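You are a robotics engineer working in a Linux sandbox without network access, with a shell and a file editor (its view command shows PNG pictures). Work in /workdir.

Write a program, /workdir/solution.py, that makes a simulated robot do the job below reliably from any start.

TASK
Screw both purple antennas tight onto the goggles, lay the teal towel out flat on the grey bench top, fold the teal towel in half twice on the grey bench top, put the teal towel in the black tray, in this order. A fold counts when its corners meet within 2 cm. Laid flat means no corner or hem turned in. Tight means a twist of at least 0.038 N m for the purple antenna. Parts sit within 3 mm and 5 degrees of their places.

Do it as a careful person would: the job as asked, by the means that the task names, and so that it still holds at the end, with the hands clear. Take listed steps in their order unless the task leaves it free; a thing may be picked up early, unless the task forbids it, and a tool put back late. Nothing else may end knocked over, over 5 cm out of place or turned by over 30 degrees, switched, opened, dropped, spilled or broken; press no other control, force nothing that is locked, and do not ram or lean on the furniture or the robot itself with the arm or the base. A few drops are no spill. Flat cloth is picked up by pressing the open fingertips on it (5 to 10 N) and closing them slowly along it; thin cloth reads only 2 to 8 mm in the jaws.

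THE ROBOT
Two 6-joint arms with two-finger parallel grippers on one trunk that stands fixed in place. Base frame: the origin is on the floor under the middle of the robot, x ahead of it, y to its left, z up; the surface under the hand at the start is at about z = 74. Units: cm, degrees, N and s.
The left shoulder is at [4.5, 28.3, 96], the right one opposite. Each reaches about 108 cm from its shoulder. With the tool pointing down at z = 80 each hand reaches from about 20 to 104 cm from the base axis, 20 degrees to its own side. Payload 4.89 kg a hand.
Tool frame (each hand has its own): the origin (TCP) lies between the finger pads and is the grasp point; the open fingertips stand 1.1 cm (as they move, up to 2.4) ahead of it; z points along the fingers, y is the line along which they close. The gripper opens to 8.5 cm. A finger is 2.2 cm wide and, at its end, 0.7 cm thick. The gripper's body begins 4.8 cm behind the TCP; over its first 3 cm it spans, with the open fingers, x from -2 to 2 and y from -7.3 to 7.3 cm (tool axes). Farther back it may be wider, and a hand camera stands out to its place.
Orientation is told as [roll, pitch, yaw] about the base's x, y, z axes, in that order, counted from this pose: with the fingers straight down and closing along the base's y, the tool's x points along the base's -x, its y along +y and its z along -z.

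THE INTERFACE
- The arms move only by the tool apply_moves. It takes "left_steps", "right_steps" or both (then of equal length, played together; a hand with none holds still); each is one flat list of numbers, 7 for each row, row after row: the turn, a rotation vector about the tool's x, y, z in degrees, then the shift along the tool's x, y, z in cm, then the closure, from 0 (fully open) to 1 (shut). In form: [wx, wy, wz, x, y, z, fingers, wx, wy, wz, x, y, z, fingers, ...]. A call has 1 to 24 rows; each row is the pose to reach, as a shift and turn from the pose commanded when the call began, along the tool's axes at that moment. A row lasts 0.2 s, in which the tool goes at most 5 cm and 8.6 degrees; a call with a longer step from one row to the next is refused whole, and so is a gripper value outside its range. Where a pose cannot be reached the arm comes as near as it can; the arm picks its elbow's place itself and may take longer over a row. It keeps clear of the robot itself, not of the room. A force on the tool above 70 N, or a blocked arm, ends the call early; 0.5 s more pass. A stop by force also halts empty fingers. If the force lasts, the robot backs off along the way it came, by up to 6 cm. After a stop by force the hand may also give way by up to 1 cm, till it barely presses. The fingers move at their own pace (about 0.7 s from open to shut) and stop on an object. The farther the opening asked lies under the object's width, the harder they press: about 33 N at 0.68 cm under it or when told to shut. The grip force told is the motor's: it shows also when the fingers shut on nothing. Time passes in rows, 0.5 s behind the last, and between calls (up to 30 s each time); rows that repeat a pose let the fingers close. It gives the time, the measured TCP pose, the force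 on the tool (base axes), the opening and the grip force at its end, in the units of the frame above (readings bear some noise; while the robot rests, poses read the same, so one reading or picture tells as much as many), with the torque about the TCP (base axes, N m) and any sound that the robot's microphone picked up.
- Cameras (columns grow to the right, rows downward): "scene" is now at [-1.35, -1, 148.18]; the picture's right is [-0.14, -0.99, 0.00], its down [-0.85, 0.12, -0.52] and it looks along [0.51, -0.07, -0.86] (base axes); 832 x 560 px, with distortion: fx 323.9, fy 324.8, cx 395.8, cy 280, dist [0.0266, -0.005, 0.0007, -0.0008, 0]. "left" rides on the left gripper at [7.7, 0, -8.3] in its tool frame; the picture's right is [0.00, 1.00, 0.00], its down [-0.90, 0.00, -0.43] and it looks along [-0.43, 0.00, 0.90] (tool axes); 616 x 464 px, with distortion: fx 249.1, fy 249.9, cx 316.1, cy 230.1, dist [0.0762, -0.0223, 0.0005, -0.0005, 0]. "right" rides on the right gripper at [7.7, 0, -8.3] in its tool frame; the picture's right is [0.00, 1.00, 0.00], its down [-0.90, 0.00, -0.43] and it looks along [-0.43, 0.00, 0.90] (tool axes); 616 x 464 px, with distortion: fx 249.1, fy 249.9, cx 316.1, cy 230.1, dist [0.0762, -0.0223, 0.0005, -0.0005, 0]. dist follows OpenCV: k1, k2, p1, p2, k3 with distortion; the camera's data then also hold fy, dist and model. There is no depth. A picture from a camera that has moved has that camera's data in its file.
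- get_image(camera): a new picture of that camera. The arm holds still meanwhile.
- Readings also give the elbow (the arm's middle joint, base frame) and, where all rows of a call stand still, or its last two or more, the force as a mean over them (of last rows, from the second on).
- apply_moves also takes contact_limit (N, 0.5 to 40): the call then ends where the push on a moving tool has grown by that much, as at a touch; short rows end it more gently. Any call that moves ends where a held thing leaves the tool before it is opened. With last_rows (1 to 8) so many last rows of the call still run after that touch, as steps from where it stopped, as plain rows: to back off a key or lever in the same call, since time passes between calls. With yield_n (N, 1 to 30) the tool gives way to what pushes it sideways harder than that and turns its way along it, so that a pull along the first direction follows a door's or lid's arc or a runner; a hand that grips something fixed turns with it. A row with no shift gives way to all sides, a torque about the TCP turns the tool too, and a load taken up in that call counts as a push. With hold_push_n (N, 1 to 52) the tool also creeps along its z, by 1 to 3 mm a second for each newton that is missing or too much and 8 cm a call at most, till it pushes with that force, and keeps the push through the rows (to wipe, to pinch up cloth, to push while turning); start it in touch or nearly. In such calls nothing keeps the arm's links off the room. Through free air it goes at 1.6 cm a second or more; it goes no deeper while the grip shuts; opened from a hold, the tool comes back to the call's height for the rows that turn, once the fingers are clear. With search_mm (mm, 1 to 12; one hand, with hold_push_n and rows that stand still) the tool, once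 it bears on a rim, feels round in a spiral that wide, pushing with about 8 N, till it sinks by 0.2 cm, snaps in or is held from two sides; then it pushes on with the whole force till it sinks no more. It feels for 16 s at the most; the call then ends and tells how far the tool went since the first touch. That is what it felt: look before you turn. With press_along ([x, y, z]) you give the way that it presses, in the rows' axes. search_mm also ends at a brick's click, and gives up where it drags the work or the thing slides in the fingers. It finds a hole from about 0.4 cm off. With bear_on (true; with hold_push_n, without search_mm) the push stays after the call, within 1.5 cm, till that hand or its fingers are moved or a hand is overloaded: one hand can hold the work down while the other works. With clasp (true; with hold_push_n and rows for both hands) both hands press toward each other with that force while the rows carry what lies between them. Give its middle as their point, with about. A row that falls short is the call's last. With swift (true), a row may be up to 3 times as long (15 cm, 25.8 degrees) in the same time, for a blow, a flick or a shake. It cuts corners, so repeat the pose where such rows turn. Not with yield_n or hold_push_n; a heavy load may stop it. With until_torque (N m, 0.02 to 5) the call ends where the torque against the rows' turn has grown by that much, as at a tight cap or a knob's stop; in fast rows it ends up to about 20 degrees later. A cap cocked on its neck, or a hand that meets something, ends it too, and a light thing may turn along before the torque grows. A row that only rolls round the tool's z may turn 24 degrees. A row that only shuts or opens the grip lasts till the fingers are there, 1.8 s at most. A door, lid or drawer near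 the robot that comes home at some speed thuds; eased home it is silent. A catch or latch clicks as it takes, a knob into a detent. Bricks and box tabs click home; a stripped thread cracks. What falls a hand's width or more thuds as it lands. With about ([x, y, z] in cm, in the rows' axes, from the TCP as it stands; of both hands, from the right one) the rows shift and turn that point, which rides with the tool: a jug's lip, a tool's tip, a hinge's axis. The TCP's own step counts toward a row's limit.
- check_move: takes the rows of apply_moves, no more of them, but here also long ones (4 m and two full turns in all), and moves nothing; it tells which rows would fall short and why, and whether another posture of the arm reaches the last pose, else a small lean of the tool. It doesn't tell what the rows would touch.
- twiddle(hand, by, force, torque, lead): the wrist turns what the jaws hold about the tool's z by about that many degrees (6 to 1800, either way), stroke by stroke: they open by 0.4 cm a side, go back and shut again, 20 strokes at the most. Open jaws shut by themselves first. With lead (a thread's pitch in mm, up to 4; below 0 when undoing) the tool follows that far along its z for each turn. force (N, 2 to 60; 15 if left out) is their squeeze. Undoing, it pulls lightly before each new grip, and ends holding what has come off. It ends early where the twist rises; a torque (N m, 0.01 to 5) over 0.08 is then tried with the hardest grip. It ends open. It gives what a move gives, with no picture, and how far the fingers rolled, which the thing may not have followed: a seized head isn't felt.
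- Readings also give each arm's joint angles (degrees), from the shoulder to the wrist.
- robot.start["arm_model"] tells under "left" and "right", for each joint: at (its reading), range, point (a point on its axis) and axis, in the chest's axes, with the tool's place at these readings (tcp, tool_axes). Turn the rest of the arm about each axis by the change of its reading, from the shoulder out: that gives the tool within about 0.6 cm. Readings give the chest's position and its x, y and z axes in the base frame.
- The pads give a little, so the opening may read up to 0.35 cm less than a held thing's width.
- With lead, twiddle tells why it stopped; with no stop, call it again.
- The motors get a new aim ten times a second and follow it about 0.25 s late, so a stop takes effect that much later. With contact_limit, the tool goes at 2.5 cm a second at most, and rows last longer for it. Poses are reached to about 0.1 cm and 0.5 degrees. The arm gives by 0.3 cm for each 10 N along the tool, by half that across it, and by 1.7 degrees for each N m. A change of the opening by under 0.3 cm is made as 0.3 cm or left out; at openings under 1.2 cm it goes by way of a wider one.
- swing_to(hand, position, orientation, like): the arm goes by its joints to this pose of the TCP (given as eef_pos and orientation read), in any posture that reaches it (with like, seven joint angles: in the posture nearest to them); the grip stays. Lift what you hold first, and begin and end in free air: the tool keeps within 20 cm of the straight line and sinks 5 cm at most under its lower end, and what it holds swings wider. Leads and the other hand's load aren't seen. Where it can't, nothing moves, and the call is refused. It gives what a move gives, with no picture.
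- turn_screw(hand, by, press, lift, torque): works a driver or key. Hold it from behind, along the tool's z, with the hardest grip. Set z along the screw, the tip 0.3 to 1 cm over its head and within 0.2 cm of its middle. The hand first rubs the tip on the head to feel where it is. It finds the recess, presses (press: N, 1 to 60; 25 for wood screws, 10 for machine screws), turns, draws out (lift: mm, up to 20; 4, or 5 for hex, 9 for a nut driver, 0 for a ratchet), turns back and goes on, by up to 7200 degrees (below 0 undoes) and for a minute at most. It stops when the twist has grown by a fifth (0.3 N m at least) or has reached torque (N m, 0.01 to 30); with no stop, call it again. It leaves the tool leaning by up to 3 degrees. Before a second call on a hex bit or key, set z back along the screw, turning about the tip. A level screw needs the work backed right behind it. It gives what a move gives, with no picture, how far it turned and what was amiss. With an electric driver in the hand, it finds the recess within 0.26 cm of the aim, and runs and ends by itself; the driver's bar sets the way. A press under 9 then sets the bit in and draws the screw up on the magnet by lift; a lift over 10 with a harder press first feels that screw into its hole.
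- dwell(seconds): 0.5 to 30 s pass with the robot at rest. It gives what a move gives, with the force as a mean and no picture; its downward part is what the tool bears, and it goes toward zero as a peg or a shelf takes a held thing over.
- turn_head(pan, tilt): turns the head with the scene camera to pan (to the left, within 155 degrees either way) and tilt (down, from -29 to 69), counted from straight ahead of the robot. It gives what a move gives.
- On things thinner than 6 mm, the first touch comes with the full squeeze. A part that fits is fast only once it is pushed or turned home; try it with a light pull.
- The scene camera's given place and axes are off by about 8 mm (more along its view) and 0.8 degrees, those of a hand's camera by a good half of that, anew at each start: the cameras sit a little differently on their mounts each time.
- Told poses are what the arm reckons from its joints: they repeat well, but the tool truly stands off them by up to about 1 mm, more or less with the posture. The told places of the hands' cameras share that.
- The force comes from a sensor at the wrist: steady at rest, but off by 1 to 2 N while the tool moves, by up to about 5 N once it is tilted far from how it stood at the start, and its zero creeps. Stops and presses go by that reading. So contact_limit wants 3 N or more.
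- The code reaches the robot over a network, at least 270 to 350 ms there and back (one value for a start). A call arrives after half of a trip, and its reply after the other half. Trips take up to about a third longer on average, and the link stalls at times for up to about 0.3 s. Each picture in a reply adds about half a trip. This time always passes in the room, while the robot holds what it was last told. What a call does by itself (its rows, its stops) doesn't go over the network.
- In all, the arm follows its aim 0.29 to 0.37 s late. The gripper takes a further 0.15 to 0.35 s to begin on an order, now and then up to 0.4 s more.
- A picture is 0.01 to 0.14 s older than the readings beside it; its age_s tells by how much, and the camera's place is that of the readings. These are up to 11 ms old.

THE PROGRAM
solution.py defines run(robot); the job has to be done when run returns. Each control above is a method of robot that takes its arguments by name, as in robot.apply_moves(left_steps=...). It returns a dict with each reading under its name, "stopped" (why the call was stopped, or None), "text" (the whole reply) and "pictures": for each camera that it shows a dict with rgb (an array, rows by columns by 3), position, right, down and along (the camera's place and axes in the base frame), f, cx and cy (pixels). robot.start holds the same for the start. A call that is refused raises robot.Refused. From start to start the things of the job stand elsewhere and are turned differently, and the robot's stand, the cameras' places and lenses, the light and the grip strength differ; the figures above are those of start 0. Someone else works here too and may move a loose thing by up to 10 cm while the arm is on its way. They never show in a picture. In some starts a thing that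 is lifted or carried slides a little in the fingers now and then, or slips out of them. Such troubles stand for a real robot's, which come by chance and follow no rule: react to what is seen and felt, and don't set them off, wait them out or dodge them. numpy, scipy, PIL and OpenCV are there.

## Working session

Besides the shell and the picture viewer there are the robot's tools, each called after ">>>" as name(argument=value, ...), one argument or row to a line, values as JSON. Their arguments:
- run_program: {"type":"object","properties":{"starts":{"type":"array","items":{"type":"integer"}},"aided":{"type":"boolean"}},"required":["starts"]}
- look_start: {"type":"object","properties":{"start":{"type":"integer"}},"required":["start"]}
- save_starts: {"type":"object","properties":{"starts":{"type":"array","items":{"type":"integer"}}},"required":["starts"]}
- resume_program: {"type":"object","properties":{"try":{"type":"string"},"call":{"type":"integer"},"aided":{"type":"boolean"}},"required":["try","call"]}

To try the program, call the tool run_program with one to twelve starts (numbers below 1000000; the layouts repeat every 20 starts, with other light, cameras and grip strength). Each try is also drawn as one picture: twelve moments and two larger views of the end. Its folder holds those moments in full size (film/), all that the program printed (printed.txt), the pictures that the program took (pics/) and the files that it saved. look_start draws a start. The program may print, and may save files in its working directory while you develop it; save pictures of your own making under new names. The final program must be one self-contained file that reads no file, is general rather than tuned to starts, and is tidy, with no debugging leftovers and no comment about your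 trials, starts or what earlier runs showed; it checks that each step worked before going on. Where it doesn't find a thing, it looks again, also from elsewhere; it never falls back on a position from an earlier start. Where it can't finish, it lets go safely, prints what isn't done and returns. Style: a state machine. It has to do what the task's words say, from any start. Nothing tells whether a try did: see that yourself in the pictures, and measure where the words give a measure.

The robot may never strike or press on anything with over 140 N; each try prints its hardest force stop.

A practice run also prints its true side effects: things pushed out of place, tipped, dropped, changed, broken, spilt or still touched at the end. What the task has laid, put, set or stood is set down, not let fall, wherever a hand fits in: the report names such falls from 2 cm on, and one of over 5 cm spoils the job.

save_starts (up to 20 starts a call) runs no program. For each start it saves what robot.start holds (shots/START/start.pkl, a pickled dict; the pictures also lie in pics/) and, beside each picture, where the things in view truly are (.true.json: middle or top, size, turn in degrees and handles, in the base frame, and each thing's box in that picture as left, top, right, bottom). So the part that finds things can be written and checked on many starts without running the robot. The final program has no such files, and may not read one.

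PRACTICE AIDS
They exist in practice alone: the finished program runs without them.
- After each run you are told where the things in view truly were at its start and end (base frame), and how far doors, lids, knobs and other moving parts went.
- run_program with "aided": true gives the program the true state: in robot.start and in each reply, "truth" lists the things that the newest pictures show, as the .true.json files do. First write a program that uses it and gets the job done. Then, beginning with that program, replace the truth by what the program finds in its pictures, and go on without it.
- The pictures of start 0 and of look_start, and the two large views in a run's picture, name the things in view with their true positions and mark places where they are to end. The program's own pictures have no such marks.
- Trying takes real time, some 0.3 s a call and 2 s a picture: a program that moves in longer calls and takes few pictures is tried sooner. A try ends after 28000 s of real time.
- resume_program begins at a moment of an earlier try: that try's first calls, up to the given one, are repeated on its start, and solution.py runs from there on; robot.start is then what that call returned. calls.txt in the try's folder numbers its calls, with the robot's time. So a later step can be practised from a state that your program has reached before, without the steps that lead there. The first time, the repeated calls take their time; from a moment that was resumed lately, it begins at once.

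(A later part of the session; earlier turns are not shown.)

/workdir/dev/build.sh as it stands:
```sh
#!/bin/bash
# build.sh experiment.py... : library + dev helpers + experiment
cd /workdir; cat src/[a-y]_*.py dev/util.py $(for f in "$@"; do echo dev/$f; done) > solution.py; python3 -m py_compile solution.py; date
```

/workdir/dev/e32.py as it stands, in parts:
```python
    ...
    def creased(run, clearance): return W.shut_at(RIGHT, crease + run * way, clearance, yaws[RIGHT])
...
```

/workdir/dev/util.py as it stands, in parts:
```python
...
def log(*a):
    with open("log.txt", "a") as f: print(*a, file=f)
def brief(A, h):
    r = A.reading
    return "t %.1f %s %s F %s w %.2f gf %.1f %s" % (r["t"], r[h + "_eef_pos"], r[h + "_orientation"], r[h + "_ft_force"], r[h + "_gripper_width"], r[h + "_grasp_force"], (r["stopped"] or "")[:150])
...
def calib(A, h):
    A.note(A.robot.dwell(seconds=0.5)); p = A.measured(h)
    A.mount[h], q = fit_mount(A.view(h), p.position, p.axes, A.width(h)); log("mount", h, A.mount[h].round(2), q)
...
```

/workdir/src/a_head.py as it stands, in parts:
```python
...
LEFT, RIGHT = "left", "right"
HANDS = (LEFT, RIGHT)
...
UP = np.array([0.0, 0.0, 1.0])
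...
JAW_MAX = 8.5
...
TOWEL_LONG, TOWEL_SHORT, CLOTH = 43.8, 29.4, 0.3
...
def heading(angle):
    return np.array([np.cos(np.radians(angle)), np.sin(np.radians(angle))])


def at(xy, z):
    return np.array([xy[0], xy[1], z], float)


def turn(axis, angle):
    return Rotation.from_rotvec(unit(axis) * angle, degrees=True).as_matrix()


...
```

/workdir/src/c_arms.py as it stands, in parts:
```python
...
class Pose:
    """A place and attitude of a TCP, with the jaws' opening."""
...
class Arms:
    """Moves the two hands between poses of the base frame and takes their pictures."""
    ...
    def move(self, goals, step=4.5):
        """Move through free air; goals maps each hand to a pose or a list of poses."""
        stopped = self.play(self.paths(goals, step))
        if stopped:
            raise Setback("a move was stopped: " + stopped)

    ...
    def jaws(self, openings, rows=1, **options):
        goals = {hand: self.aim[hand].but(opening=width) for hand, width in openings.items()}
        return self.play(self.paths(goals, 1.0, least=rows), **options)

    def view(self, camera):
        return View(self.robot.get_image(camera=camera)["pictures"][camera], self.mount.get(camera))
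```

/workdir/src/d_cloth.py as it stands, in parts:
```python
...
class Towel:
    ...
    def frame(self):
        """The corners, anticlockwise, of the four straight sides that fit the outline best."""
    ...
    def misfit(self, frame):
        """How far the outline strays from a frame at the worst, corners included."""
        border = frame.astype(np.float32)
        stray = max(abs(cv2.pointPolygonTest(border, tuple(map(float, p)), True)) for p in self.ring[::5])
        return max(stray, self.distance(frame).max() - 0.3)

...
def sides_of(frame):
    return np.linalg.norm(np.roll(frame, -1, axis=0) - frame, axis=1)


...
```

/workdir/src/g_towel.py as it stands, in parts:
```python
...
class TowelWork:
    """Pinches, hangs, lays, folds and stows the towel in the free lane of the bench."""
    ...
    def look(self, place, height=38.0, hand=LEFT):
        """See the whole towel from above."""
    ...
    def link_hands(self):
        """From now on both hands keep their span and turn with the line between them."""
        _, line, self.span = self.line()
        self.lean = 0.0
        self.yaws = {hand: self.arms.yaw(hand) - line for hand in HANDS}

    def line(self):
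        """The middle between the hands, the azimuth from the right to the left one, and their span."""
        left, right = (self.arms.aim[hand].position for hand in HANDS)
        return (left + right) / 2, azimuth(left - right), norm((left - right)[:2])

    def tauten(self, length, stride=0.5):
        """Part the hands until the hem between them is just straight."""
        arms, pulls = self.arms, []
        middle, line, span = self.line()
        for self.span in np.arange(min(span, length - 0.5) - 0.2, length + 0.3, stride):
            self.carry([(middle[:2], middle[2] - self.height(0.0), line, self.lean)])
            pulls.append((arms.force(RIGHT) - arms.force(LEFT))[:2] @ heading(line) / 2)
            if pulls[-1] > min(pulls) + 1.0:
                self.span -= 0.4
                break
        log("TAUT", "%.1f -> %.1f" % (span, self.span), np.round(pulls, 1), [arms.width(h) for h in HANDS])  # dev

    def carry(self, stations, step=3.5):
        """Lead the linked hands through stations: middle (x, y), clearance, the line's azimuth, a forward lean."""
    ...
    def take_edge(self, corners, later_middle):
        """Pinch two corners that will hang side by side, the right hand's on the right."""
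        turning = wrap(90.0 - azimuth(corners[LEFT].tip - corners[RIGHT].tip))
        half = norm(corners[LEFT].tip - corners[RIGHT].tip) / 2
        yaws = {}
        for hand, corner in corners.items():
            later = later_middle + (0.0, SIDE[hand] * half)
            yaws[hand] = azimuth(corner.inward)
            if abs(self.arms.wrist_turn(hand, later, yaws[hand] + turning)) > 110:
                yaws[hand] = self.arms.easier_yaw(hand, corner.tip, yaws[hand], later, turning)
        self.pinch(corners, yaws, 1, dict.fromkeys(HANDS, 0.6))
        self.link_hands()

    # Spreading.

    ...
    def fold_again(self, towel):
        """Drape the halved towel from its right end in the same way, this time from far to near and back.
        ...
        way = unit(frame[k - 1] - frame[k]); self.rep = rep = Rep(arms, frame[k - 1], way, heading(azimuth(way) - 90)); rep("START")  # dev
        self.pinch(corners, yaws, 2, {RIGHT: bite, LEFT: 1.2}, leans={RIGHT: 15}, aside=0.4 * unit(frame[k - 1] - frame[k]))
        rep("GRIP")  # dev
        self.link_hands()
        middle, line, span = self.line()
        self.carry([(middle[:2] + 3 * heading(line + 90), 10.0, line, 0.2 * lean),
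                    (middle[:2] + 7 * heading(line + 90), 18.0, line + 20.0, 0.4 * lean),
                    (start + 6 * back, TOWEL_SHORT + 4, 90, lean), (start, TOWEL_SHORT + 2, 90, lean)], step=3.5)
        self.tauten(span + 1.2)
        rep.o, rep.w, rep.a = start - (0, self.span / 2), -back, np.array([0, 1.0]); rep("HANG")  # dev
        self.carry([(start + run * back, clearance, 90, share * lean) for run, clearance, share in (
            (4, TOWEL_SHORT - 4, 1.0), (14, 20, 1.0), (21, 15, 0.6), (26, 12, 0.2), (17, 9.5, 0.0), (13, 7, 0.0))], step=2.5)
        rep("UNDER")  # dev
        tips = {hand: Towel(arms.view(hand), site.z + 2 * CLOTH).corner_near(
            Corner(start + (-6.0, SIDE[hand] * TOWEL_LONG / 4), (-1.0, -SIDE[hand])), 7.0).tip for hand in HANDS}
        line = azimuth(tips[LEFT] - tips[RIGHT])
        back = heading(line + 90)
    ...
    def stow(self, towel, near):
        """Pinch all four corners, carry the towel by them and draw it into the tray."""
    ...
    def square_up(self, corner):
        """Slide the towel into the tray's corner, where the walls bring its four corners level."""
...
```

```bash
cd /workdir && cat src/b_view.py src/d_cloth.py; tail -12 runs/046_start9/calls.txt | cut -c1-200
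```

```text
# ---------------------------------------------------------------- pictures

# Each paint as a direction in the plane of (log R/G, log B/G), with the spread
# of that direction and the least strength that counts.
PAINTS = {
    "teal": (181.0, 13.0, 0.30),
    "purple": (61.0, 20.0, 0.40),
    "gold": (-77.0, 10.0, 0.38),
    "wood": (-57.0, 11.0, 0.24),
    "orange": (-40.0, 14.0, 0.50),
}


class View:
    """A picture with its camera; mount corrects the camera's told pose."""

    def __init__(self, picture, mount=None):
        self.rgb = picture["rgb"]
        self.lens = np.array([[picture["f"], 0, picture["cx"]],
                              [0, picture.get("fy", picture["f"]), picture["cy"]], [0, 0, 1.0]])
        self.dist = np.array(picture.get("dist", np.zeros(5)), float)
        told = np.column_stack([picture["right"], picture["down"], picture["along"]])
        self.axes = Rotation.from_matrix(told).as_matrix()
        self.position = np.array(picture["position"], float)
        if mount is not None:
            self.position = self.position + self.axes @ mount[:3]
            self.axes = self.axes @ Rotation.from_rotvec(mount[3:], degrees=True).as_matrix()
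        smooth = cv2.GaussianBlur(self.rgb.astype(np.float32), (0, 0), 0.8) + 6.0
        self.light = smooth.mean(axis=2)
        self.chroma = np.log(smooth[..., [0, 2]] / smooth[..., 1:2])
        grey = (np.linalg.norm(self.chroma, axis=2) < 0.25) & (self.light > 55) & (self.light < 235)
        self.grey = 120.0
        if grey.sum() > 2000:
            self.chroma -= np.median(self.chroma[grey], axis=0)
            self.grey = float(np.median(self.light[grey]))

    def pixels(self, in_camera):
        """Pixels of points given in the camera's own axes."""
        depth = np.maximum(in_camera[..., 2], 1e-3)
        x, y = in_camera[..., 0] / depth, in_camera[..., 1] / depth
        k1, k2, p1, p2, k3 = self.dist
        r2 = np.minimum(x * x + y * y, 3.5)
        gain = 1 + r2 * (k1 + r2 * (k2 + r2 * k3))
        u = x * gain + 2 * p1 * x * y + p2 * (r2 + 2 * x * x)
        v = y * gain + 2 * p2 * x * y + p1 * (r2 + 2 * y * y)
        return np.stack([u, v], axis=-1) * np.diag(self.lens)[:2] + self.lens[:2, 2]

    def project(self, points):
        return self.pixels((np.asarray(points, float) - self.position) @ self.axes)

    def rays(self, pixels):
        flat = cv2.undistortPoints(np.array(pixels, float).reshape(-1, 1, 2), self.lens, self.dist)
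        return np.column_stack([flat.reshape(-1, 2), np.ones(len(flat))]) @ self.axes.T

    def on_plane(self, pixels, z):
        """The places (x, y) at height z that these pixels show."""
        rays = self.rays(pixels)
        reach = (z - self.position[2]) / np.minimum(rays[:, 2:], -1e-3)
        return (self.position + rays * reach)[:, :2]

    def paint(self, name):
        direction, spread, least = PAINTS[name]
        a, b = self.chroma[..., 0], self.chroma[..., 1]
        off = np.abs(wrap(np.degrees(np.arctan2(b, a)) - direction))
        return (off < spread) & (np.hypot(a, b) > least) & (self.light > 0.2 * self.grey)

    def blobs(self, name, least):
        """The pixels (column, row) of each patch of a paint, the largest first."""
        mask = cv2.morphologyEx(self.paint(name).astype(np.uint8), cv2.MORPH_CLOSE, np.ones((3, 3), np.uint8))
        labels, count = ndimage.label(ndimage.binary_fill_holes(mask))
        sizes = np.bincount(labels.ravel())
        order = sorted((k for k in range(1, count + 1) if sizes[k] >= least), key=lambda k: -sizes[k])
        return [np.argwhere(labels == k)[:, ::-1].astype(float) for k in order]


def sample(image, pixels):
    """Values of an image between its pixels."""
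    return ndimage.map_coordinates(image, [pixels[..., 1], pixels[..., 0]], order=1, mode="nearest")


def pad_outline(opening):
    """Points on the rims of the two open pads, with the way out of the pad, in the tool frame."""
    points, outward = [], []
    for y in (-opening / 2, opening / 2):
        for x in np.linspace(-0.75, 0.75, 10):
            points.append((x, y, TIP_OPEN))
            outward.append((0, 0, 1))
        for z in np.linspace(TIP_OPEN - 3.3, TIP_OPEN - 0.5, 10):
            points += [(-PAD_HALF_WIDTH, y, z), (PAD_HALF_WIDTH, y, z)]
            outward += [(-1, 0, 0), (1, 0, 0)]
    return np.array(points, float), np.array(outward, float)


def fit_mount(view, tcp, axes, opening):
    """The hand camera's mounting error (shift, turn) from where it sees the pads; also the fit's contrast."""
    points, outward = pad_outline(opening)
    rim = (points @ axes.T + tcp - view.position) @ view.axes
    beyond = rim + 0.01 * outward @ axes.T @ view.axes
    along = view.pixels(rim + 0.01 * np.cross(outward, (0, 1, 0)) @ axes.T @ view.axes) - view.pixels(rim)
    normal = np.stack([-along[:, 1], along[:, 0]], axis=1) / np.linalg.norm(along, axis=1, keepdims=True)
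    normal *= np.sign(np.sum(normal * (view.pixels(beyond) - view.pixels(rim)), axis=1))[:, None]

    def contrast(pixels, image, step):
        inside, outside = sample(image, pixels - step * normal), sample(image, pixels + step * normal)
        return (outside - inside) / (outside + inside)

    steps = np.arange(-1.5, 1.51, 0.1)
    shifts = np.stack(np.meshgrid(steps[3:-3], steps[3:-3], steps, indexing="ij"), axis=-1).reshape(-1, 3)
    scores = np.minimum(contrast(view.pixels(rim - shifts[:, None]), view.light, 2.5), 0.3).mean(axis=1)
    mount = np.concatenate([shifts[np.argmax(scores)], np.zeros(3)])

    def seen(m):
        return view.pixels((rim - m[:3]) @ Rotation.from_rotvec(m[3:], degrees=True).as_matrix())

    offsets = np.arange(-4.0, 4.01, 0.1)
    for _ in range(2):
        probes = seen(mount) + offsets[:, None, None] * normal
        slope = sample(view.light, probes + normal) - sample(view.light, probes - normal)
        edges = probes[np.argmax(slope, axis=0), np.arange(len(rim))]
        mount = optimize.least_squares(
            lambda m: np.concatenate([np.sum((seen(m) - edges) * normal, axis=1) / 0.3, m[3:] / (0.15, 0.15, 0.5)]),
            mount, loss="soft_l1").x
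    misfit = np.abs(np.sum((seen(mount) - edges) * normal, axis=1))
    return mount, float(np.mean(misfit < 0.8))



# ---------------------------------------------------------------- seeing the towel

class Corner:
    """A tip of the towel's outline, with the way into the cloth."""

    def __init__(self, tip, inward, angle=90.0):
        self.tip, self.inward, self.angle = np.array(tip, float), unit(inward), angle


class Towel:
    """What one picture shows of the towel as it lies at a height."""

    SPACING = 0.1

    def __init__(self, view, z):
        self.view, self.z = view, z
        paint = cv2.morphologyEx(view.paint("teal").astype(np.uint8), cv2.MORPH_CLOSE, np.ones((3, 3), np.uint8))
        paint = cv2.GaussianBlur(cv2.morphologyEx(paint, cv2.MORPH_OPEN, np.ones((3, 3), np.uint8)) * 255, (0, 0), 0.9)
        fine = cv2.resize(paint, None, fx=3, fy=3, interpolation=cv2.INTER_LINEAR) > 175
        contours = cv2.findContours(fine.astype(np.uint8), cv2.RETR_EXTERNAL, cv2.CHAIN_APPROX_NONE)[0]
        contours = [c for c in contours if cv2.contourArea(c) > 2000]
        if not contours:
            raise Setback("the towel is not in view")
        pixels = (max(contours, key=cv2.contourArea)[:, 0] - 1.0) / 3
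        self.whole = bool(np.all(pixels > 2) and np.all(pixels < np.array(paint.shape[::-1]) - 3))
        ring = view.on_plane(pixels, z)
        self.area = cv2.contourArea(ring.astype(np.float32), oriented=True)
        if self.area < 0:
            ring, self.area = ring[::-1], -self.area
        ring = ndimage.gaussian_filter1d(ring, 2.0, axis=0, mode="wrap")
        arc = np.concatenate([[0], np.cumsum(np.minimum(np.linalg.norm(np.diff(ring, axis=0), axis=1), 2.0))])
        even = np.arange(0, arc[-1], self.SPACING)
        self.ring = np.column_stack([np.interp(even, arc, ring[:, 0]), np.interp(even, arc, ring[:, 1])])
        self.middle = (self.ring.min(axis=0) + self.ring.max(axis=0)) / 2

    def distance(self, points):
        """How far points lie from the outline."""
        return spatial.cKDTree(self.ring).query(points)[0]

    def corners(self, chord=4.0):
        """The outline's outward corners."""
        count = int(chord / self.SPACING)
        ahead, behind = np.roll(self.ring, -count, axis=0) - self.ring, np.roll(self.ring, count, axis=0) - self.ring
        first = np.degrees(np.arctan2(ahead[:, 1], ahead[:, 0]))
        angle = (np.degrees(np.arctan2(behind[:, 1], behind[:, 0])) - first) % 360
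        sharpest = angle == ndimage.minimum_filter1d(angle, 2 * count + 1, mode="wrap")
        return [Corner(self.ring[k], heading(first[k] + angle[k] / 2), angle[k])
                for k in np.flatnonzero(sharpest & (angle < 135))]

    def corner_near(self, expected, within=3.0):
        """The tip that points the same way as an expected corner and lies near it."""
        offsets = self.ring - expected.tip
        near = offsets[np.linalg.norm(offsets, axis=1) < within + 3.0]
        if len(near) > 20:
            across = heading(azimuth(expected.inward) + 90)
            depth = near @ expected.inward
            cap = near[depth < depth.min() + 1.2] @ across
            tip = expected.tip + depth.min() * expected.inward + (cap.min() + cap.max()) / 2 * across
            if norm(tip - expected.tip) < within and np.ptp(cap) < 7.0:
                return Corner(tip, expected.inward, expected.angle)
        raise Setback("a corner of the towel is not where it was")

    def frame(self):
        """The corners, anticlockwise, of the four straight sides that fit the outline best."""
        box = cv2.boxPoints(cv2.minAreaRect(self.ring.astype(np.float32))).astype(float)
        if cv2.contourArea(box.astype(np.float32), oriented=True) < 0:
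            box = box[::-1]
        lines = []
        for start, end in zip(box, np.roll(box, -1, axis=0)):
            along, inward = unit(end - start), heading(azimuth(end - start) + 90)
            run, depth = (self.ring - start) @ along / norm(end - start), (self.ring - start) @ inward
            side = (run > 0.15) & (run < 0.85) & (depth < 4.0)
            slope, gap = np.polyfit(run[side], depth[side], 1) if side.sum() > 20 else (0.0, 0.0)
            lines.append((start + gap * inward, end - start + slope * inward))
        return np.array([p + u * np.linalg.solve(np.column_stack([u, -v]), q - p)[0]
                         for (p, u), (q, v) in zip(lines[-1:] + lines[:-1], lines)])

    def misfit(self, frame):
        """How far the outline strays from a frame at the worst, corners included."""
        border = frame.astype(np.float32)
        stray = max(abs(cv2.pointPolygonTest(border, tuple(map(float, p)), True)) for p in self.ring[::5])
        return max(stray, self.distance(frame).max() - 0.3)

    def shade(self, places):
        """How much darker the cloth is at these places than around them."""
        brightness = np.log(self.view.light)
        points = np.concatenate([places, np.full(places.shape[:-1] + (1,), self.z)], axis=-1)
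        return sample(ndimage.gaussian_filter(brightness, 4.0) - brightness, self.view.project(points))

    def hem_shows(self, start, end):
        """The share of a line along which a hem shows, as the outline or as a shadow on cloth below."""
        line = start + np.linspace(0.1, 0.9, 40)[:, None] * (end - start)
        strip = line[:, None] + np.linspace(-2.8, 2.8, 29)[:, None] * heading(azimuth(end - start) + 90)
        inside = self.distance(strip) > 0.8
        return float(np.mean(((self.shade(strip) * inside).max(axis=1) > 0.03) | (self.distance(line) < 1.6)))

    def creased(self, frame, margin=2.2):
        """The area within a frame, away from its sides, that the shadows of hems and creases cover."""
        first, second = frame[1] - frame[0], frame[3] - frame[0]
        a, b = np.meshgrid(*(np.arange(margin, norm(side) - margin, 0.25) / norm(side) for side in (first, second)))
        places = frame[0] + a[..., None] * first + b[..., None] * second
        places += (a * b)[..., None] * (frame[2] - frame[1] - second)
        return float(np.sum(self.shade(places) > 0.04)) * 0.25 ** 2

    def lies_as(self, short, long, slack):
        """Whether the outline is that of a smooth rectangle of this size."""
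        frame = self.frame()
        sides = np.sort(sides_of(frame))
        return bool(np.all(np.abs(sides - (short, short, long, long)) < 2 * slack) and self.misfit(frame) < slack)

    def lies_flat(self):
        return (self.lies_as(TOWEL_SHORT, TOWEL_LONG, 1.4) and self.area > 0.95 * TOWEL_SHORT * TOWEL_LONG
                and self.creased(self.frame()) < 2.0)

    def soundest_hem(self):
        """Of a nearly open towel, the corners of the long side that is least cut short."""
        frame = self.frame()
        corners = [corner_of(frame, k) for k in range(4)]
        for corner in corners:
            corner.tip = self.ring[np.argmin(self.ring @ corner.inward)]
        gaps = np.maximum(self.distance(frame), 1.3)
        k = min(range(4), key=lambda k: max(gaps[k], gaps[(k + 1) % 4])
                + 0.5 * abs(norm(corners[k].tip - corners[(k + 1) % 4].tip) - TOWEL_LONG))
        return corners[k], corners[(k + 1) % 4]

    def long_hems(self):
        """Pairs of corners that a long hem joins, the cloth to the left of the way from first to second."""
        corners, hems = self.corners(), []
        for first, second in itertools.permutations(corners, 2):
            way = azimuth(second.tip - first.tip)
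            leans = wrap(azimuth(first.inward) - way), wrap(way + 180 - azimuth(second.inward))
            fits = abs(norm(second.tip - first.tip) - TOWEL_LONG) < 3.5 and all(-5 < lean < 75 for lean in leans)
            if fits and any(c.angle > 75 and abs(lean - c.angle / 2) < 14 for c, lean in zip((first, second), leans)):
                hems.append((self.hem_shows(first.tip, second.tip), first, second))
        return sorted(hems, key=lambda hem: -hem[0])


def sides_of(frame):
    return np.linalg.norm(np.roll(frame, -1, axis=0) - frame, axis=1)


def corner_of(frame, k):
    return Corner(frame[k % 4], unit(frame[(k + 1) % 4] - frame[k % 4]) + unit(frame[(k - 1) % 4] - frame[k % 4]))


def right_end(frame, length):
    """The index of the frame's corner that begins its right-hand end, an end between sides of this length."""
    ends = [k for k in range(4) if abs(sides_of(frame)[k - 1] - length) < 3.5]
    return min(ends, key=lambda k: frame[k, 1] + frame[(k + 1) % 4, 1])
79 162.2 s apply_moves
80 162.6 s get_image
81 163.1 s get_image
82 164.5 s apply_moves
83 167.0 s apply_moves
84 168.8 s apply_moves
85 170.3 s apply_moves
86 172.9 s apply_moves
87 177.7 s apply_moves
88 179.1 s apply_moves
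89 180.8 s apply_moves
90 181.2 s get_image
```

```bash
cd /workdir && tail -22 runs/046_start9/calls.txt | cut -c1-200; cut -c1-260 runs/046_start9/log.txt | tail -22
```

```text
69 140.4 s apply_moves
70 141.6 s apply_moves
71 147.3 s apply_moves
72 147.7 s get_image
73 148.3 s get_image
74 151.4 s apply_moves
75 153.8 s apply_moves
76 155.3 s apply_moves
77 158.9 s apply_moves
78 159.3 s get_image
79 162.2 s apply_moves
80 162.6 s get_image
81 163.1 s get_image
82 164.5 s apply_moves
83 167.0 s apply_moves
84 168.8 s apply_moves
85 170.3 s apply_moves
86 172.9 s apply_moves
87 177.7 s apply_moves
88 179.1 s apply_moves
89 180.8 s apply_moves
90 181.2 s get_image
  press ['-0.17 6.3', '-0.24 8.6']
PQ right 0 1 ang 98 w 0.48 along -0.2 lat 0.0 z -2.2 t 89.2
PQ left 0 1 ang 40 w 0.32 along 0.3 lat -0.0 z -0.2 t 89.2
TAUT 42.2 -> 43.6 [0.1 0.2 0.2 0.6 1.4] [0.16, 0.44]
LOOK [52.4 26.6] ([[66.5, 5.1, 74.3], [37.3, 4.6, 74.4], [38.5, 48.2, 75.1], [67.6, 47.7, 74.3]], 1.0, 75.1)
STATE 0 t 113 sides [29.6 42.2 29.3 43.6] misfit 1.0 creased 0.0 area 1263 [1.0, 1.0]
  press ['0.00 6.5', '0.00 3.5']
  press ['0.00 6.3', '-0.15 7.6']
PQ left 0 1 ang 90 w 0.20 along -0.1 lat 0.0 z -1.5 t 132.0
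PQ right 0 1 ang 90 w 0.52 along -0.6 lat 0.0 z -2.2 t 132.0
TAUT 27.8 -> 28.7 [-0.1  0.4  0.5  2.2] [0.16, 0.48]
FOLD1 Ln(-0.3 0.1 0.3) Lf(0.5 -29.6 0.3) Rn(-0.3 0.7 1.1) Rf(-0.1 -28.0 0.8) m30.3 (0.51, 76.1)
LOOK [61.5 19. ] ([[50.2, 5.2, 74.8], [50.0, 33.9, 75.1], [50.0, 33.3, 74.3], [50.8, 3.6, 74.3]], 0.51, 76.1)
STATE 1 t 159 sides [30.3 21.9 29.8 21.7] misfit 0.4 creased 0.0 area 658 []
START C(-0.8 -0.3 0.3) D(-0.2 -0.3 1.1) B(-28.9 -0.6 0.8) A(-30.5 0.0 0.3) max 30.3 (0.51, 76.1) F 1.1
  press ['0.00 1.4', '0.00 0.4']
  press ['-0.16 4.8', '-0.20 3.3']
PQ right 0 2 ang 90 w 0.72 along -1.4 lat -0.1 z 0.5 t 179.1
PQ left 0 2 ang 90 w 0.20 along 14.3 lat 13.5 z 0.7 t 179.1
GRIP C(-1.6 -0.6 0.3) D(-1.2 -0.9 1.0) B(-28.9 0.8 5.7) A(-29.7 0.7 3.5) max 28.6 (0.45, 79.7) F 0.8
STOP the arm fell short t: 180.8 | left_eef_pos: [71.37, 8.05, 86.45] | left_orientation: [-12.4, -10.1, -42.4] | left_ft_force: [-0.9, 0.0, -0.9] | left_torque: [0.02, 0.03, -0.03] | left_gripper_width: 0.2 | left_grasp_force: 35.5 | left_joint angles: [11.7,
SETBACK a move was stopped: the arm fell short t 180.8 [71.37, 8.05, 86.45] [-12.4, -10.1, -42.4] F [-0.9, 0.0, -0.9] w 0.20 gf 35.5  t 180.8 [52.65, 8.44, 84.64] [-7.6, 5.6, 45.8] F [1.4, -0.1, -0.5] w 0.72 gf 8.8 
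```

```bash
cd /workdir && head -1 runs/046_start9/log.txt && python3 - <<'E'
import json,glob
for f in glob.glob('shots/9/pics/*scene*.true.json'):
    d=json.load(open(f)); d=d if isinstance(d,list) else d.get('things',d)
    for o in d: print({k:v for k,v in o.items() if k in('name','centre','top','yaw','size')})
E
python3 - <<'E'
import re
p='/workdir/src/g_towel.py'; s=open(p).read()
old=s[s.index('        self.link_hands()\n        middle, line, span = self.line()\n        self.carry([(middle[:2] + 3 * heading(line + 90), 10.0'):s.index('        self.tauten(span + 1.2)')]
new='''        middle, line, span = self.line()
        arms.move({hand: [Pose(middle + turn(UP, angle) @ (arms.aim[hand].position - middle) + at(run * heading(line + 90), rise),
                               turn(UP, angle) @ arms.aim[hand].axes, 0.0) for angle, run, rise in ((8, 2, 8), (35, 6, 17))]
                   for hand in HANDS}, step=3.5)
        self.link_hands()
        self.carry([(start + 7 * back + (0, 3), 25.0, 70, 0.3 * lean), (start + 4 * back, TOWEL_SHORT + 4, 90, lean),
                    (start, TOWEL_SHORT + 2, 90, lean)], step=3.5)
'''
s=s.replace(old,new); open(p,'w').write(s)
E
```

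```text
variant 7 {'s': 1.1, 'bite': 2.0, 'lean': 80, 'depth': 3.8, 'push': 2.0} 37.0 5.0230019402929065
{'name': 'video goggles', 'centre': [41.3, -12.8, 76.6], 'size': [17.2, 11.9, 5.2], 'yaw': 125.0}
{'name': 'purple antenna', 'centre': [65.5, -11.7, 74.8], 'size': [1.7, 1.6, 4.6], 'yaw': -101.0}
{'name': 'purple antenna', 'centre': [65.2, -23.1, 74.8], 'size': [1.7, 1.6, 4.6], 'yaw': -47.0}
{'name': 'teal towel', 'centre': [59.8, 7.8, 76.5]}
{'name': 'grey bench top', 'top': [64.9, 26.0, 74.0], 'size': [164.4, 68.4], 'yaw': -90.0}
{'name': 'black tray', 'top': [48.9, -41.8, 74.4], 'size': [21.0, 28.0], 'yaw': -90.0}
{'name': 'antenna holder', 'centre': [58.9, -19.0, 74.9], 'size': [11.0, 4.0, 1.8], 'yaw': -90.0}
{'name': 'black tray', 'centre': [48.9, -41.8, 75.7], 'size': [22.0, 29.0, 3.5], 'yaw': -90.0}
```

```bash
cd /workdir && cat > dev/e36.py <<'E'
class S: z = 74.0; parking = {LEFT: (42, 50), RIGHT: (45, -30)}; near = 37; right = 5.0; front = 30.7; tray = np.array([48.9, -41.8]); tray_heading = 0.0
def run(robot):
    global P
    P = dict(s=1.1, bite=2.0, lean=70, depth=3.8, push=2.0)
    A = Arms(robot); W = TowelWork(A, S)
    A.jaws(dict.fromkeys(HANDS, JAW_MAX), rows=3)
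    calib(A, LEFT); calib(A, RIGHT)
    try:
        t = W.look(np.array([61.0, 19.0]))
        goal = W.fold_again(t)
        t = W.look(goal + (-7, 11)); f = t.frame(); log("STATE 2", sides_of(f).round(1), t.misfit(f), t.creased(f))
        W.square_up(W.stow(t, goal))
    except Setback as e:
        log("SETBACK", e, brief(A, LEFT), brief(A, RIGHT)); A.view("scene")
E
dev/build.sh e36.py
```

```text
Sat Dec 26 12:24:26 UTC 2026
```

>>> resume_program(
  try="046_start9",
  call=76,
  aided=true,
)

```text
start 9: the program ran to its end; ended at 270 s after 54 calls; force stops 0; side effects: none; picture: runs/047_start9/film.png
truly, at the start (base frame, cm): video goggles middle [41.3, -12.8, 76.6], turned 125.0 degrees; purple antenna middle [65.5, -11.7, 74.8], turned -101.0 degrees; purple antenna middle [65.2, -23.1, 74.8], turned -47.0 degrees; teal towel middle [59.8, 7.8, 76.5], its own corners [[59.6, 10.8, 74.3], [50.8, 0.2, 74.6], [67.2, 10.9, 75.0], [56.1, 22.1, 74.3]], 24% lying open; grey bench top top [64.9, 26.0, 74.0], turned -90.0 degrees; black tray top [48.9, -41.8, 74.4], turned -90.0 degrees; antenna holder middle [58.9, -19.0, 74.9], turned -90.0 degrees; black tray middle [48.9, -41.8, 75.7], turned -90.0 degrees
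truly, at the end (base frame, cm): video goggles middle [41.3, -12.8, 76.6], turned 125.0 degrees; purple antenna middle [65.5, -11.7, 74.8], turned -101.0 degrees; purple antenna middle [65.2, -23.1, 74.8], turned -47.0 degrees; teal towel middle [54.2, -37.8, 75.9], its own corners [[63.5, -34.1, 75.4], [62.5, -33.0, 74.6], [63.5, -30.6, 74.7], [63.5, -31.9, 74.9]], 24% lying open; grey bench top top [64.9, 26.0, 74.0], turned -90.0 degrees; black tray top [49.6, -41.1, 74.4], turned -90.0 degrees; black tray middle [49.6, -41.1, 75.7], turned -90.0 degrees; antenna holder middle [58.9, -19.0, 74.9], turned -90.0 degrees
```

```bash
cd /workdir; d=$(ls -d runs/* | tail -1); echo $d; cut -c1-1000 $d/log.txt
```

```text
runs/047_start9
mount left [ 0.72 -0.18 -0.08  0.18  0.02  0.83] 0.5166666666666667
mount right [-0.18  0.65  0.45 -0.01 -0.21 -0.64] 0.5666666666666667
LOOK [61.4 19.1] ([[50.2, 5.2, 74.8], [50.0, 33.9, 75.1], [50.0, 33.3, 74.3], [50.8, 3.6, 74.3]], 0.51, 76.1)
START C(-0.9 -0.3 0.3) D(-0.3 -0.3 1.1) B(-29.0 -0.4 0.8) A(-30.6 0.2 0.3) max 30.3 (0.51, 76.1) F 0.7
  press ['0.00 0.3', '0.00 3.6']
  press ['-0.21 3.9', '-0.05 4.6']
PQ right 0 2 ang 90 w 0.60 along -1.3 lat 0.3 z -1.5 t 186.0
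PQ left 0 2 ang 90 w 0.24 along 14.5 lat 13.2 z -1.3 t 186.0
GRIP C(-1.7 -0.5 0.3) D(-1.5 -1.0 1.0) B(-28.6 0.9 3.6) A(-29.5 0.9 3.5) max 28.1 (0.44, 79.7) F 2.5
TAUT 18.5 -> 18.9 [1.4 1.8 3.9] [0.24, 0.48]
HANG C(-0.5 -5.2 7.5) D(-1.8 -4.0 6.8) B(1.3 -1.3 34.5) A(1.4 -1.2 35.1) max 4.4 (0.11, 109.1) F 7.1
UNDER C(-7.8 -6.3 0.3) D(-10.7 -4.7 0.3) B(-11.9 -1.2 8.5) A(-11.4 -1.2 8.4) max 6.5 (0.3, 83.5) F 1.7
  under [-9.1 12.9] [ -7.7 -15.3] span 18.9
LAID C(1.1 0.0 0.3) D(-1.9 1.3 0.1) B(-0.2 0.1 2.8) A(0.3 0.2 2.7) max 3.3 (0.27, 78.6) F 2.2
FOLD2 C(1.2 0.0 0.3) D(-1.9 1.3 0.3) B(-2.3 -1.1 2.5) A(0.6 -0.4 1.2) max 3.7 (0.28, 78.1) F 0.4
LOOK [53.9  8.9] ([[58.0, -2.4, 76.5], [58.4, 0.0, 74.3], [61.5, -1.3, 74.3], [60.9, -1.7, 75.2]], 0.28, 78.1)
STATE 2 [16.  23.5 15.1 22. ] 1.3034864120966678 22.875
  press ['0.00 -0.4']
  press ['-0.25 5.3']
PQ right 0 4 ang 90 w 1.00 along -0.8 lat 0.4 z -0.2 t 237.1
SGRIP C(-0.3 0.3 2.6) D(-1.8 1.5 2.7) B(-2.0 1.1 4.7) A(-0.9 -0.8 5.2) max 2.5 (0.22, 81.0) F 0.5
HANG C(-3.3 6.3 37.1) D(-3.6 5.8 35.1) B(-5.0 3.8 36.0) A(-4.6 3.9 38.4) max 3.0 (0.12, 112.4) F 0.5
STOWED C(-0.8 1.3 1.2) D(-2.0 2.7 0.9) B(-2.4 2.3 3.6) A(-1.0 0.5 4.0) max 2.5 (0.23, 79.8) F 1.1
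NOOK C(-3.4 3.2 1.0) D(-6.3 4.5 0.7) B(-7.2 2.5 1.6) A(-4.9 2.3 1.5) max 3.9 (0.26, 78.5) F 0.6
STOP stopped in row 12 (right hand): the force on the tool changed by as much as was asked; the commanded pose now lies on the row's line, as far t: 264.0 | left_eef_pos: [42.09, 49.9, 104.2] | left_orientation: [0.3, 0.0, -0.2] | left_ft_force: [-0.4, 0.1, -0.6] | left_torque: [-0.05, -0.05, 0.01] | left_gripper_width: 8.52 | left_grasp_force: 0.1 | left_joint angles: [-33.4, -19.3, 0.0, 120.7, 101.6, 90.2, -33.6] | left_elbow: [-5.4, 33.7, 136.11] | right_eef_pos: [54.94, -40.39, 78.66] | right_orientation: [0.0, -0.1, 0.0] | right_ft_force: [1.2, 0.4, 2.0] | right_torque: [-0.02, 0.16, 0.01] | right_gripper_width: 2.48 | right_grasp_force: 0.2 | right_joint angles: [-14.0, 21.4, 0.0, 125.2, 146.6, 90.0, -14.0] | right_elbow: [21.19, -45.11, 135.61] | right joints allow a turn about the tool's z of: [180.0, -160.0] | chest position: [0.01, -0.02, 95.99] | chest axes: [[1.0, 0.0, -0.0001], [0.0, 1.0, 0.0001], [0.0001, -0.0001, 1.0]] | head pan, tilt: [-5.4, 54.7] | stopped in row 12 (
  drag z 78.7 [ 0.9 -0.3  1.9]
JIG C(0.7 -0.6 0.7) D(-1.7 0.5 0.6) B(-2.8 -0.5 1.4) A(-0.6 -0.6 0.9) max 3.5 (0.24, 78.8) F 0.7
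```

```bash
cd /workdir && for f in dev/g_towel_old.py dev/g_towel_029.py dev/g_towel_032.py dev/f2.py dev/f3.py; do echo == $f; grep -A1 "def \(fold\|turn_over\|match\)" $f | grep -v '^--' | cut -c1-170; done; sed -n '/def turn_over/,/def stow/p' dev/g_towel_045.py; cat dev/e33.py | tail -32
```

```text
== dev/g_towel_old.py
    def fold_once(self, frame):
        """Hang the towel from a short hem, lay half of it down and the other half back on it."""
    def fold_again(self, frame):
        """Bring the right-hand end of the folded towel over onto its left-hand end; returns the open corner."""
== dev/g_towel_029.py
    def fold_once(self, frame):
        """Hang the towel from a short hem, lay half of it down and the other half back on it.
    def fold_again(self, frame):
        """Turn the right-hand half of the folded towel over onto the other; returns where the four corners meet.
== dev/g_towel_032.py
    def fold(self, frame, length, layers):
        """Pinch up the line that halves the sides of this length, let both halves hang and draw them onto the bench."""
== dev/f2.py
== dev/f3.py
def fold_middle(W, frame, lean=50, shift=0.0, opening=8.5, deep=(3.0, 1.8), x_end=52.0, pics=True, path=((18, 13.5), (12, 8.5), (4, 3.5), (0, 2.2))):
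    arms, site = W.arms, W.site
    def turn_over(self, towel, goal):
        """Take the right end of the halved towel and lay it over to the left, its loose corners well past the goal.

        Returns the way of the turn.
        """
        arms, site, frame = self.arms, self.site, towel.frame()
        k = right_end(frame, TOWEL_SHORT)
        way = unit(frame[k - 1] - frame[k] + frame[(k + 2) % 4] - frame[(k + 1) % 4])
        across = heading(azimuth(way) - 90.0)
        corners = {LEFT: corner_of(frame, k), RIGHT: corner_of(frame, k + 1)}
        yaws = {hand: azimuth(corner.inward) for hand, corner in corners.items()}
        self.rep = rep = Rep(arms, goal, way, across); rep("START")  # dev
        tip = self.pinch(corners, yaws, 2, {LEFT: 1.6, RIGHT: 1.0}, leans={RIGHT: 15.0}, aside=0.6 * way)[LEFT].tip
        rep("GRIP")  # dev
        middle, crease, held = (goal + tip) / 2, arms.aim[RIGHT].position[:2], arms.aim[LEFT].axes
        trail = azimuth(across - way) - 14.0
        roll = Rotation.from_matrix(attitude(trail + 180.0, 50.0, trail) @ held.T).as_rotvec()

        def loose(angle, radius):
            rolled, late = min(1.0, angle / 125.0), np.clip((angle - 70) / 90, 0, 1)
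            axes, (run, rise) = Rotation.from_rotvec(rolled * roll).as_matrix() @ held, radius * heading(180 - angle)
            place = middle + (run + 4.3 * late) * way + (1.25 + 3.0 * rolled + 3.6 * late) * across
            return Pose(at(place, site.z + 1.5 + rise) - (TIP_SHUT - 0.4) * axes[:, 2], axes, 0.0)

        def creased(run, clearance):
            return self.shut_at(RIGHT, crease + run * way, clearance, yaws[RIGHT])

        arms.move({LEFT: [loose(*station) for station in ((20, 13.0), (45, 12.2), (70, 11.0), (95, 10.6), (120, 10.6), (145, 10.6))],
                   RIGHT: [creased(*station) for station in ((2, 5.5), (6, 10), (11, 12), (15, 11.7), (17.5, 10), (19.7, 7.2))]},
                  step=2.5)
        self.confirm(HANDS)
        arms.move({LEFT: loose(152, 10.7), RIGHT: creased(20.0, 4.0)}, step=2.0)
        self.release([RIGHT])
        arms.move({LEFT: loose(167, 11.2)}, step=1.5)
        self.confirm([LEFT])
        arms.jaws({LEFT: 7.0}, rows=4)
        arms.move({LEFT: [arms.aim[LEFT].but(shift=2.5 * UP),
                          arms.aim[LEFT].but(shift=11 * UP, axes=attitude(trail + 194.0, 10.0, trail))], **self.park(RIGHT)})
        rep("FLIP")  # dev
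        return way

    def match_corners(self, loose, goal, way):
        """Take the upper corners where they overshoot, peel them back and lay them on the lower ones."""
        arms, across, bite = self.arms, heading(azimuth(way) - 90.0), P["bite"]
        inward = azimuth(across - way)
        self.pinch({LEFT: Corner(loose, heading(inward - 22.0))}, {LEFT: inward - 22.0}, 2, {LEFT: bite})
        self.rep("REGRIP")  # dev
        return self.lay_corners(goal, way, bite)

    def lay_corners(self, goal, way, bite):
        arms, across = self.arms, heading(azimuth(way) - 90.0)
        inward = azimuth(across - way)
        yaw = inward - 8.0
        peel = ((-3.0, 5.0, 9.5), (-4.5, 5.0, 10.0)) if P["v"] != 1 else ((-5.0, 5.0, 10.5), (-10.5, 4.0, 10.5), (-12, 3.5, 9.5), (-6.5, 3.5, 9.5))
        arms.move({LEFT: [self.shut_at(LEFT, goal + run * way + aside * across, clearance, yaw) for run, aside, clearance
                          in ((2.0, 4.5, 7.0), *peel)]}, step=2.5)
        self.confirm([LEFT])
        goal = Towel(arms.view(LEFT), self.site.z + 2 * CLOTH).corner_near(Corner(goal, heading(inward)), 5.0).tip
        end = goal + 0.3 * across + bite * heading(yaw)
        arms.move({LEFT: [self.shut_at(LEFT, end + run * heading(inward - 15.0), clearance, yaw)
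                          for run, clearance in ((3.5, 6.5), (1.0, 3.0), (0.0, 1.3))]}, step=1.5)
        if P["v"] == 2:
            axes = attitude(azimuth(way) + 90.0, 35.0, azimuth(way))
            spot = lambda run, h: fingertips_at(at(goal + run * way + 4.5 * across, self.site.z + h), axes, 0.0)
            arms.move({RIGHT: [spot(-22, 16), spot(-10, 7)]})
            arms.move({RIGHT: [spot(-9, 2.3), spot(-12.5, 2.0), spot(-15, 2.0), spot(-17, 7)]}, step=1.0); arms.move({RIGHT: spot(-24, 16)})
        self.rep("LAID")  # dev
        arms.jaws({LEFT: 6.0}, rows=4); arms.move({LEFT: arms.aim[LEFT].but(shift=12 * UP)})
        self.rep("FOLD2 v%d" % P["v"]); arms.view(LEFT)  # dev
        return goal

    # Stowing.

    def stow(self, towel, near):
    if hs: A.play(A.paths({h: A.upright(h, at(A.aim[h].position, 79), A.yaw(h), 0) for h in hs}, 3))
    A.jaws(dict.fromkeys(HANDS, 5)); A.play(A.paths({h: A.aim[h].but(at(A.aim[h].position, max(95, A.aim[h].position[2]))) for h in HANDS}, 4))
def run(robot):
    global P
    A = Arms(robot); s0 = robot.start
    VAR = [3, 10, 11, 13, 15, 16, 17, 9, 1, 0, 7, 6].index(layout(s0))
    P = dict(s=0.5, bite=2.0, peel=(((-11, 4.5, 10), (-13, 4.5, 8.5)), ((-9, 4.5, 10.5),))[VAR % 2], depth=3.8, push=2.0)
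    site = TrueSite(s0); W = TowelWork(A, site); log("variant", VAR, P, site.near, site.right)
    calib(A, LEFT); calib(A, RIGHT)
    place = np.array(things(s0, "teal towel")[0]["centre"][:2]); stage = 0; lays = 0; fails = 0; by_hem = False
    for it in range(16):
        try:
            if A.reading["t"] > 270 and stage == 0: print("slow"); return
            t = W.look(place); f = t.frame(); place = np.array([site.near + 15, site.right + 22])
            log("STATE", stage, "t %.0f" % A.reading["t"], "sides", sides_of(f).round(1), "misfit %.1f creased %.1f area %.0f" % (t.misfit(f), t.creased(f), t.area), [round(h[0], 2) for h in t.long_hems()])
            if stage == 1:
                way = W.turn_over(t, goal); across = heading(azimuth(way) - 90)
                goal = W.match_corners(goal + 5.5 * way + 3.5 * across, goal, way); place = goal + (11, -7); stage = 2; continue
            if stage == 2:
                W.square_up(W.stow(t, goal)); print("done", VAR); return
            if t.lies_flat() or (lays >= 2 and t.area > 1240):
                goal = W.fold_once(t); place = goal + (11, -15); stage = 1; continue
            if t.area > 1100 and lays < 3: W.lay_flat(*t.soundest_hem()); lays += 1; by_hem = False; continue
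            hems = [h for h in t.long_hems() if h[0] > 0.6]
            if hems and not by_hem and lays < 3:
                best = max(hems, key=lambda h: h[0] - 0.01 * (abs(h[1].angle - 90) + abs(h[2].angle - 90)))
                W.lay_flat(best[1], best[2]); lays += 1; by_hem = True; continue
            by_hem = False; lays = 0; W.open_heap(t)
        except Setback as e:
            log("SETBACK", e, brief(A, LEFT), brief(A, RIGHT)); A.view("scene"); fails += 1
            if fails > 2 or stage: print("setback", stage, str(e)[:40]); return
            recover(A, W)
```

```bash
cd /workdir && ls runs/047_start9/pics | head -30; cat dev/crop.py dev/mont.py
```

```text
105_left.json
105_left.png
107_right.json
107_right.png
110_left.json
110_left.png
112_right.json
112_right.png
113_left.json
113_left.png
130_left.json
130_left.png
131_right.json
131_right.png
137_left.json
137_left.png
141_right.json
141_right.png
156_right.json
156_right.png
164_right.json
164_right.png
import cv2,numpy as np,sys,os
# crop.py out cols size files... : crops round the teal blob
out,cols,sz=sys.argv[1],int(sys.argv[2]),int(sys.argv[3]); ims=[]
for f in sys.argv[4:]:
    im=cv2.imread(f); b,g,r=[im[...,k].astype(int) for k in range(3)]; m=(g-r>30)&(b-r>25)
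    if m.sum()>100:
        ys,xs=np.nonzero(m); x0,x1,y0,y1=*np.percentile(xs,[.2,99.8]),*np.percentile(ys,[.2,99.8]); h=int(max(x1-x0,y1-y0)/2+12)
        im=cv2.getRectSubPix(im,(2*h,2*h),((x0+x1)/2,(y0+y1)/2))
    im=cv2.resize(im,(sz,sz),interpolation=cv2.INTER_CUBIC)
    cv2.putText(im,(f.split("_start")[-1].split("/")[0]+":" if "_start" in f else "")+os.path.basename(f)[:-4],(3,14),0,0.5,(0,255,255),1); ims.append(im)
while len(ims)%cols: ims.append(ims[0]*0)
cv2.imwrite(out,np.vstack([np.hstack(ims[i:i+cols]) for i in range(0,len(ims),cols)]))
import cv2,glob,numpy as np,sys,os
# usage: mont.py out cols scale files...
out,cols,sc=sys.argv[1],int(sys.argv[2]),float(sys.argv[3])
ims=[]
for f in sys.argv[4:]:
    im=cv2.imread(f); im=cv2.resize(im,(int(616*sc),int(464*sc)),interpolation=cv2.INTER_AREA)
    cv2.putText(im,(f.split("_start")[-1].split("/")[0]+":" if "_start" in f else "")+os.path.basename(f)[:-4],(3,14),0,0.5,(0,255,255),1); ims.append(im)
while len(ims)%cols: ims.append(ims[0]*0)
cv2.imwrite(out,np.vstack([np.hstack(ims[i:i+cols]) for i in range(0,len(ims),cols)]))
```

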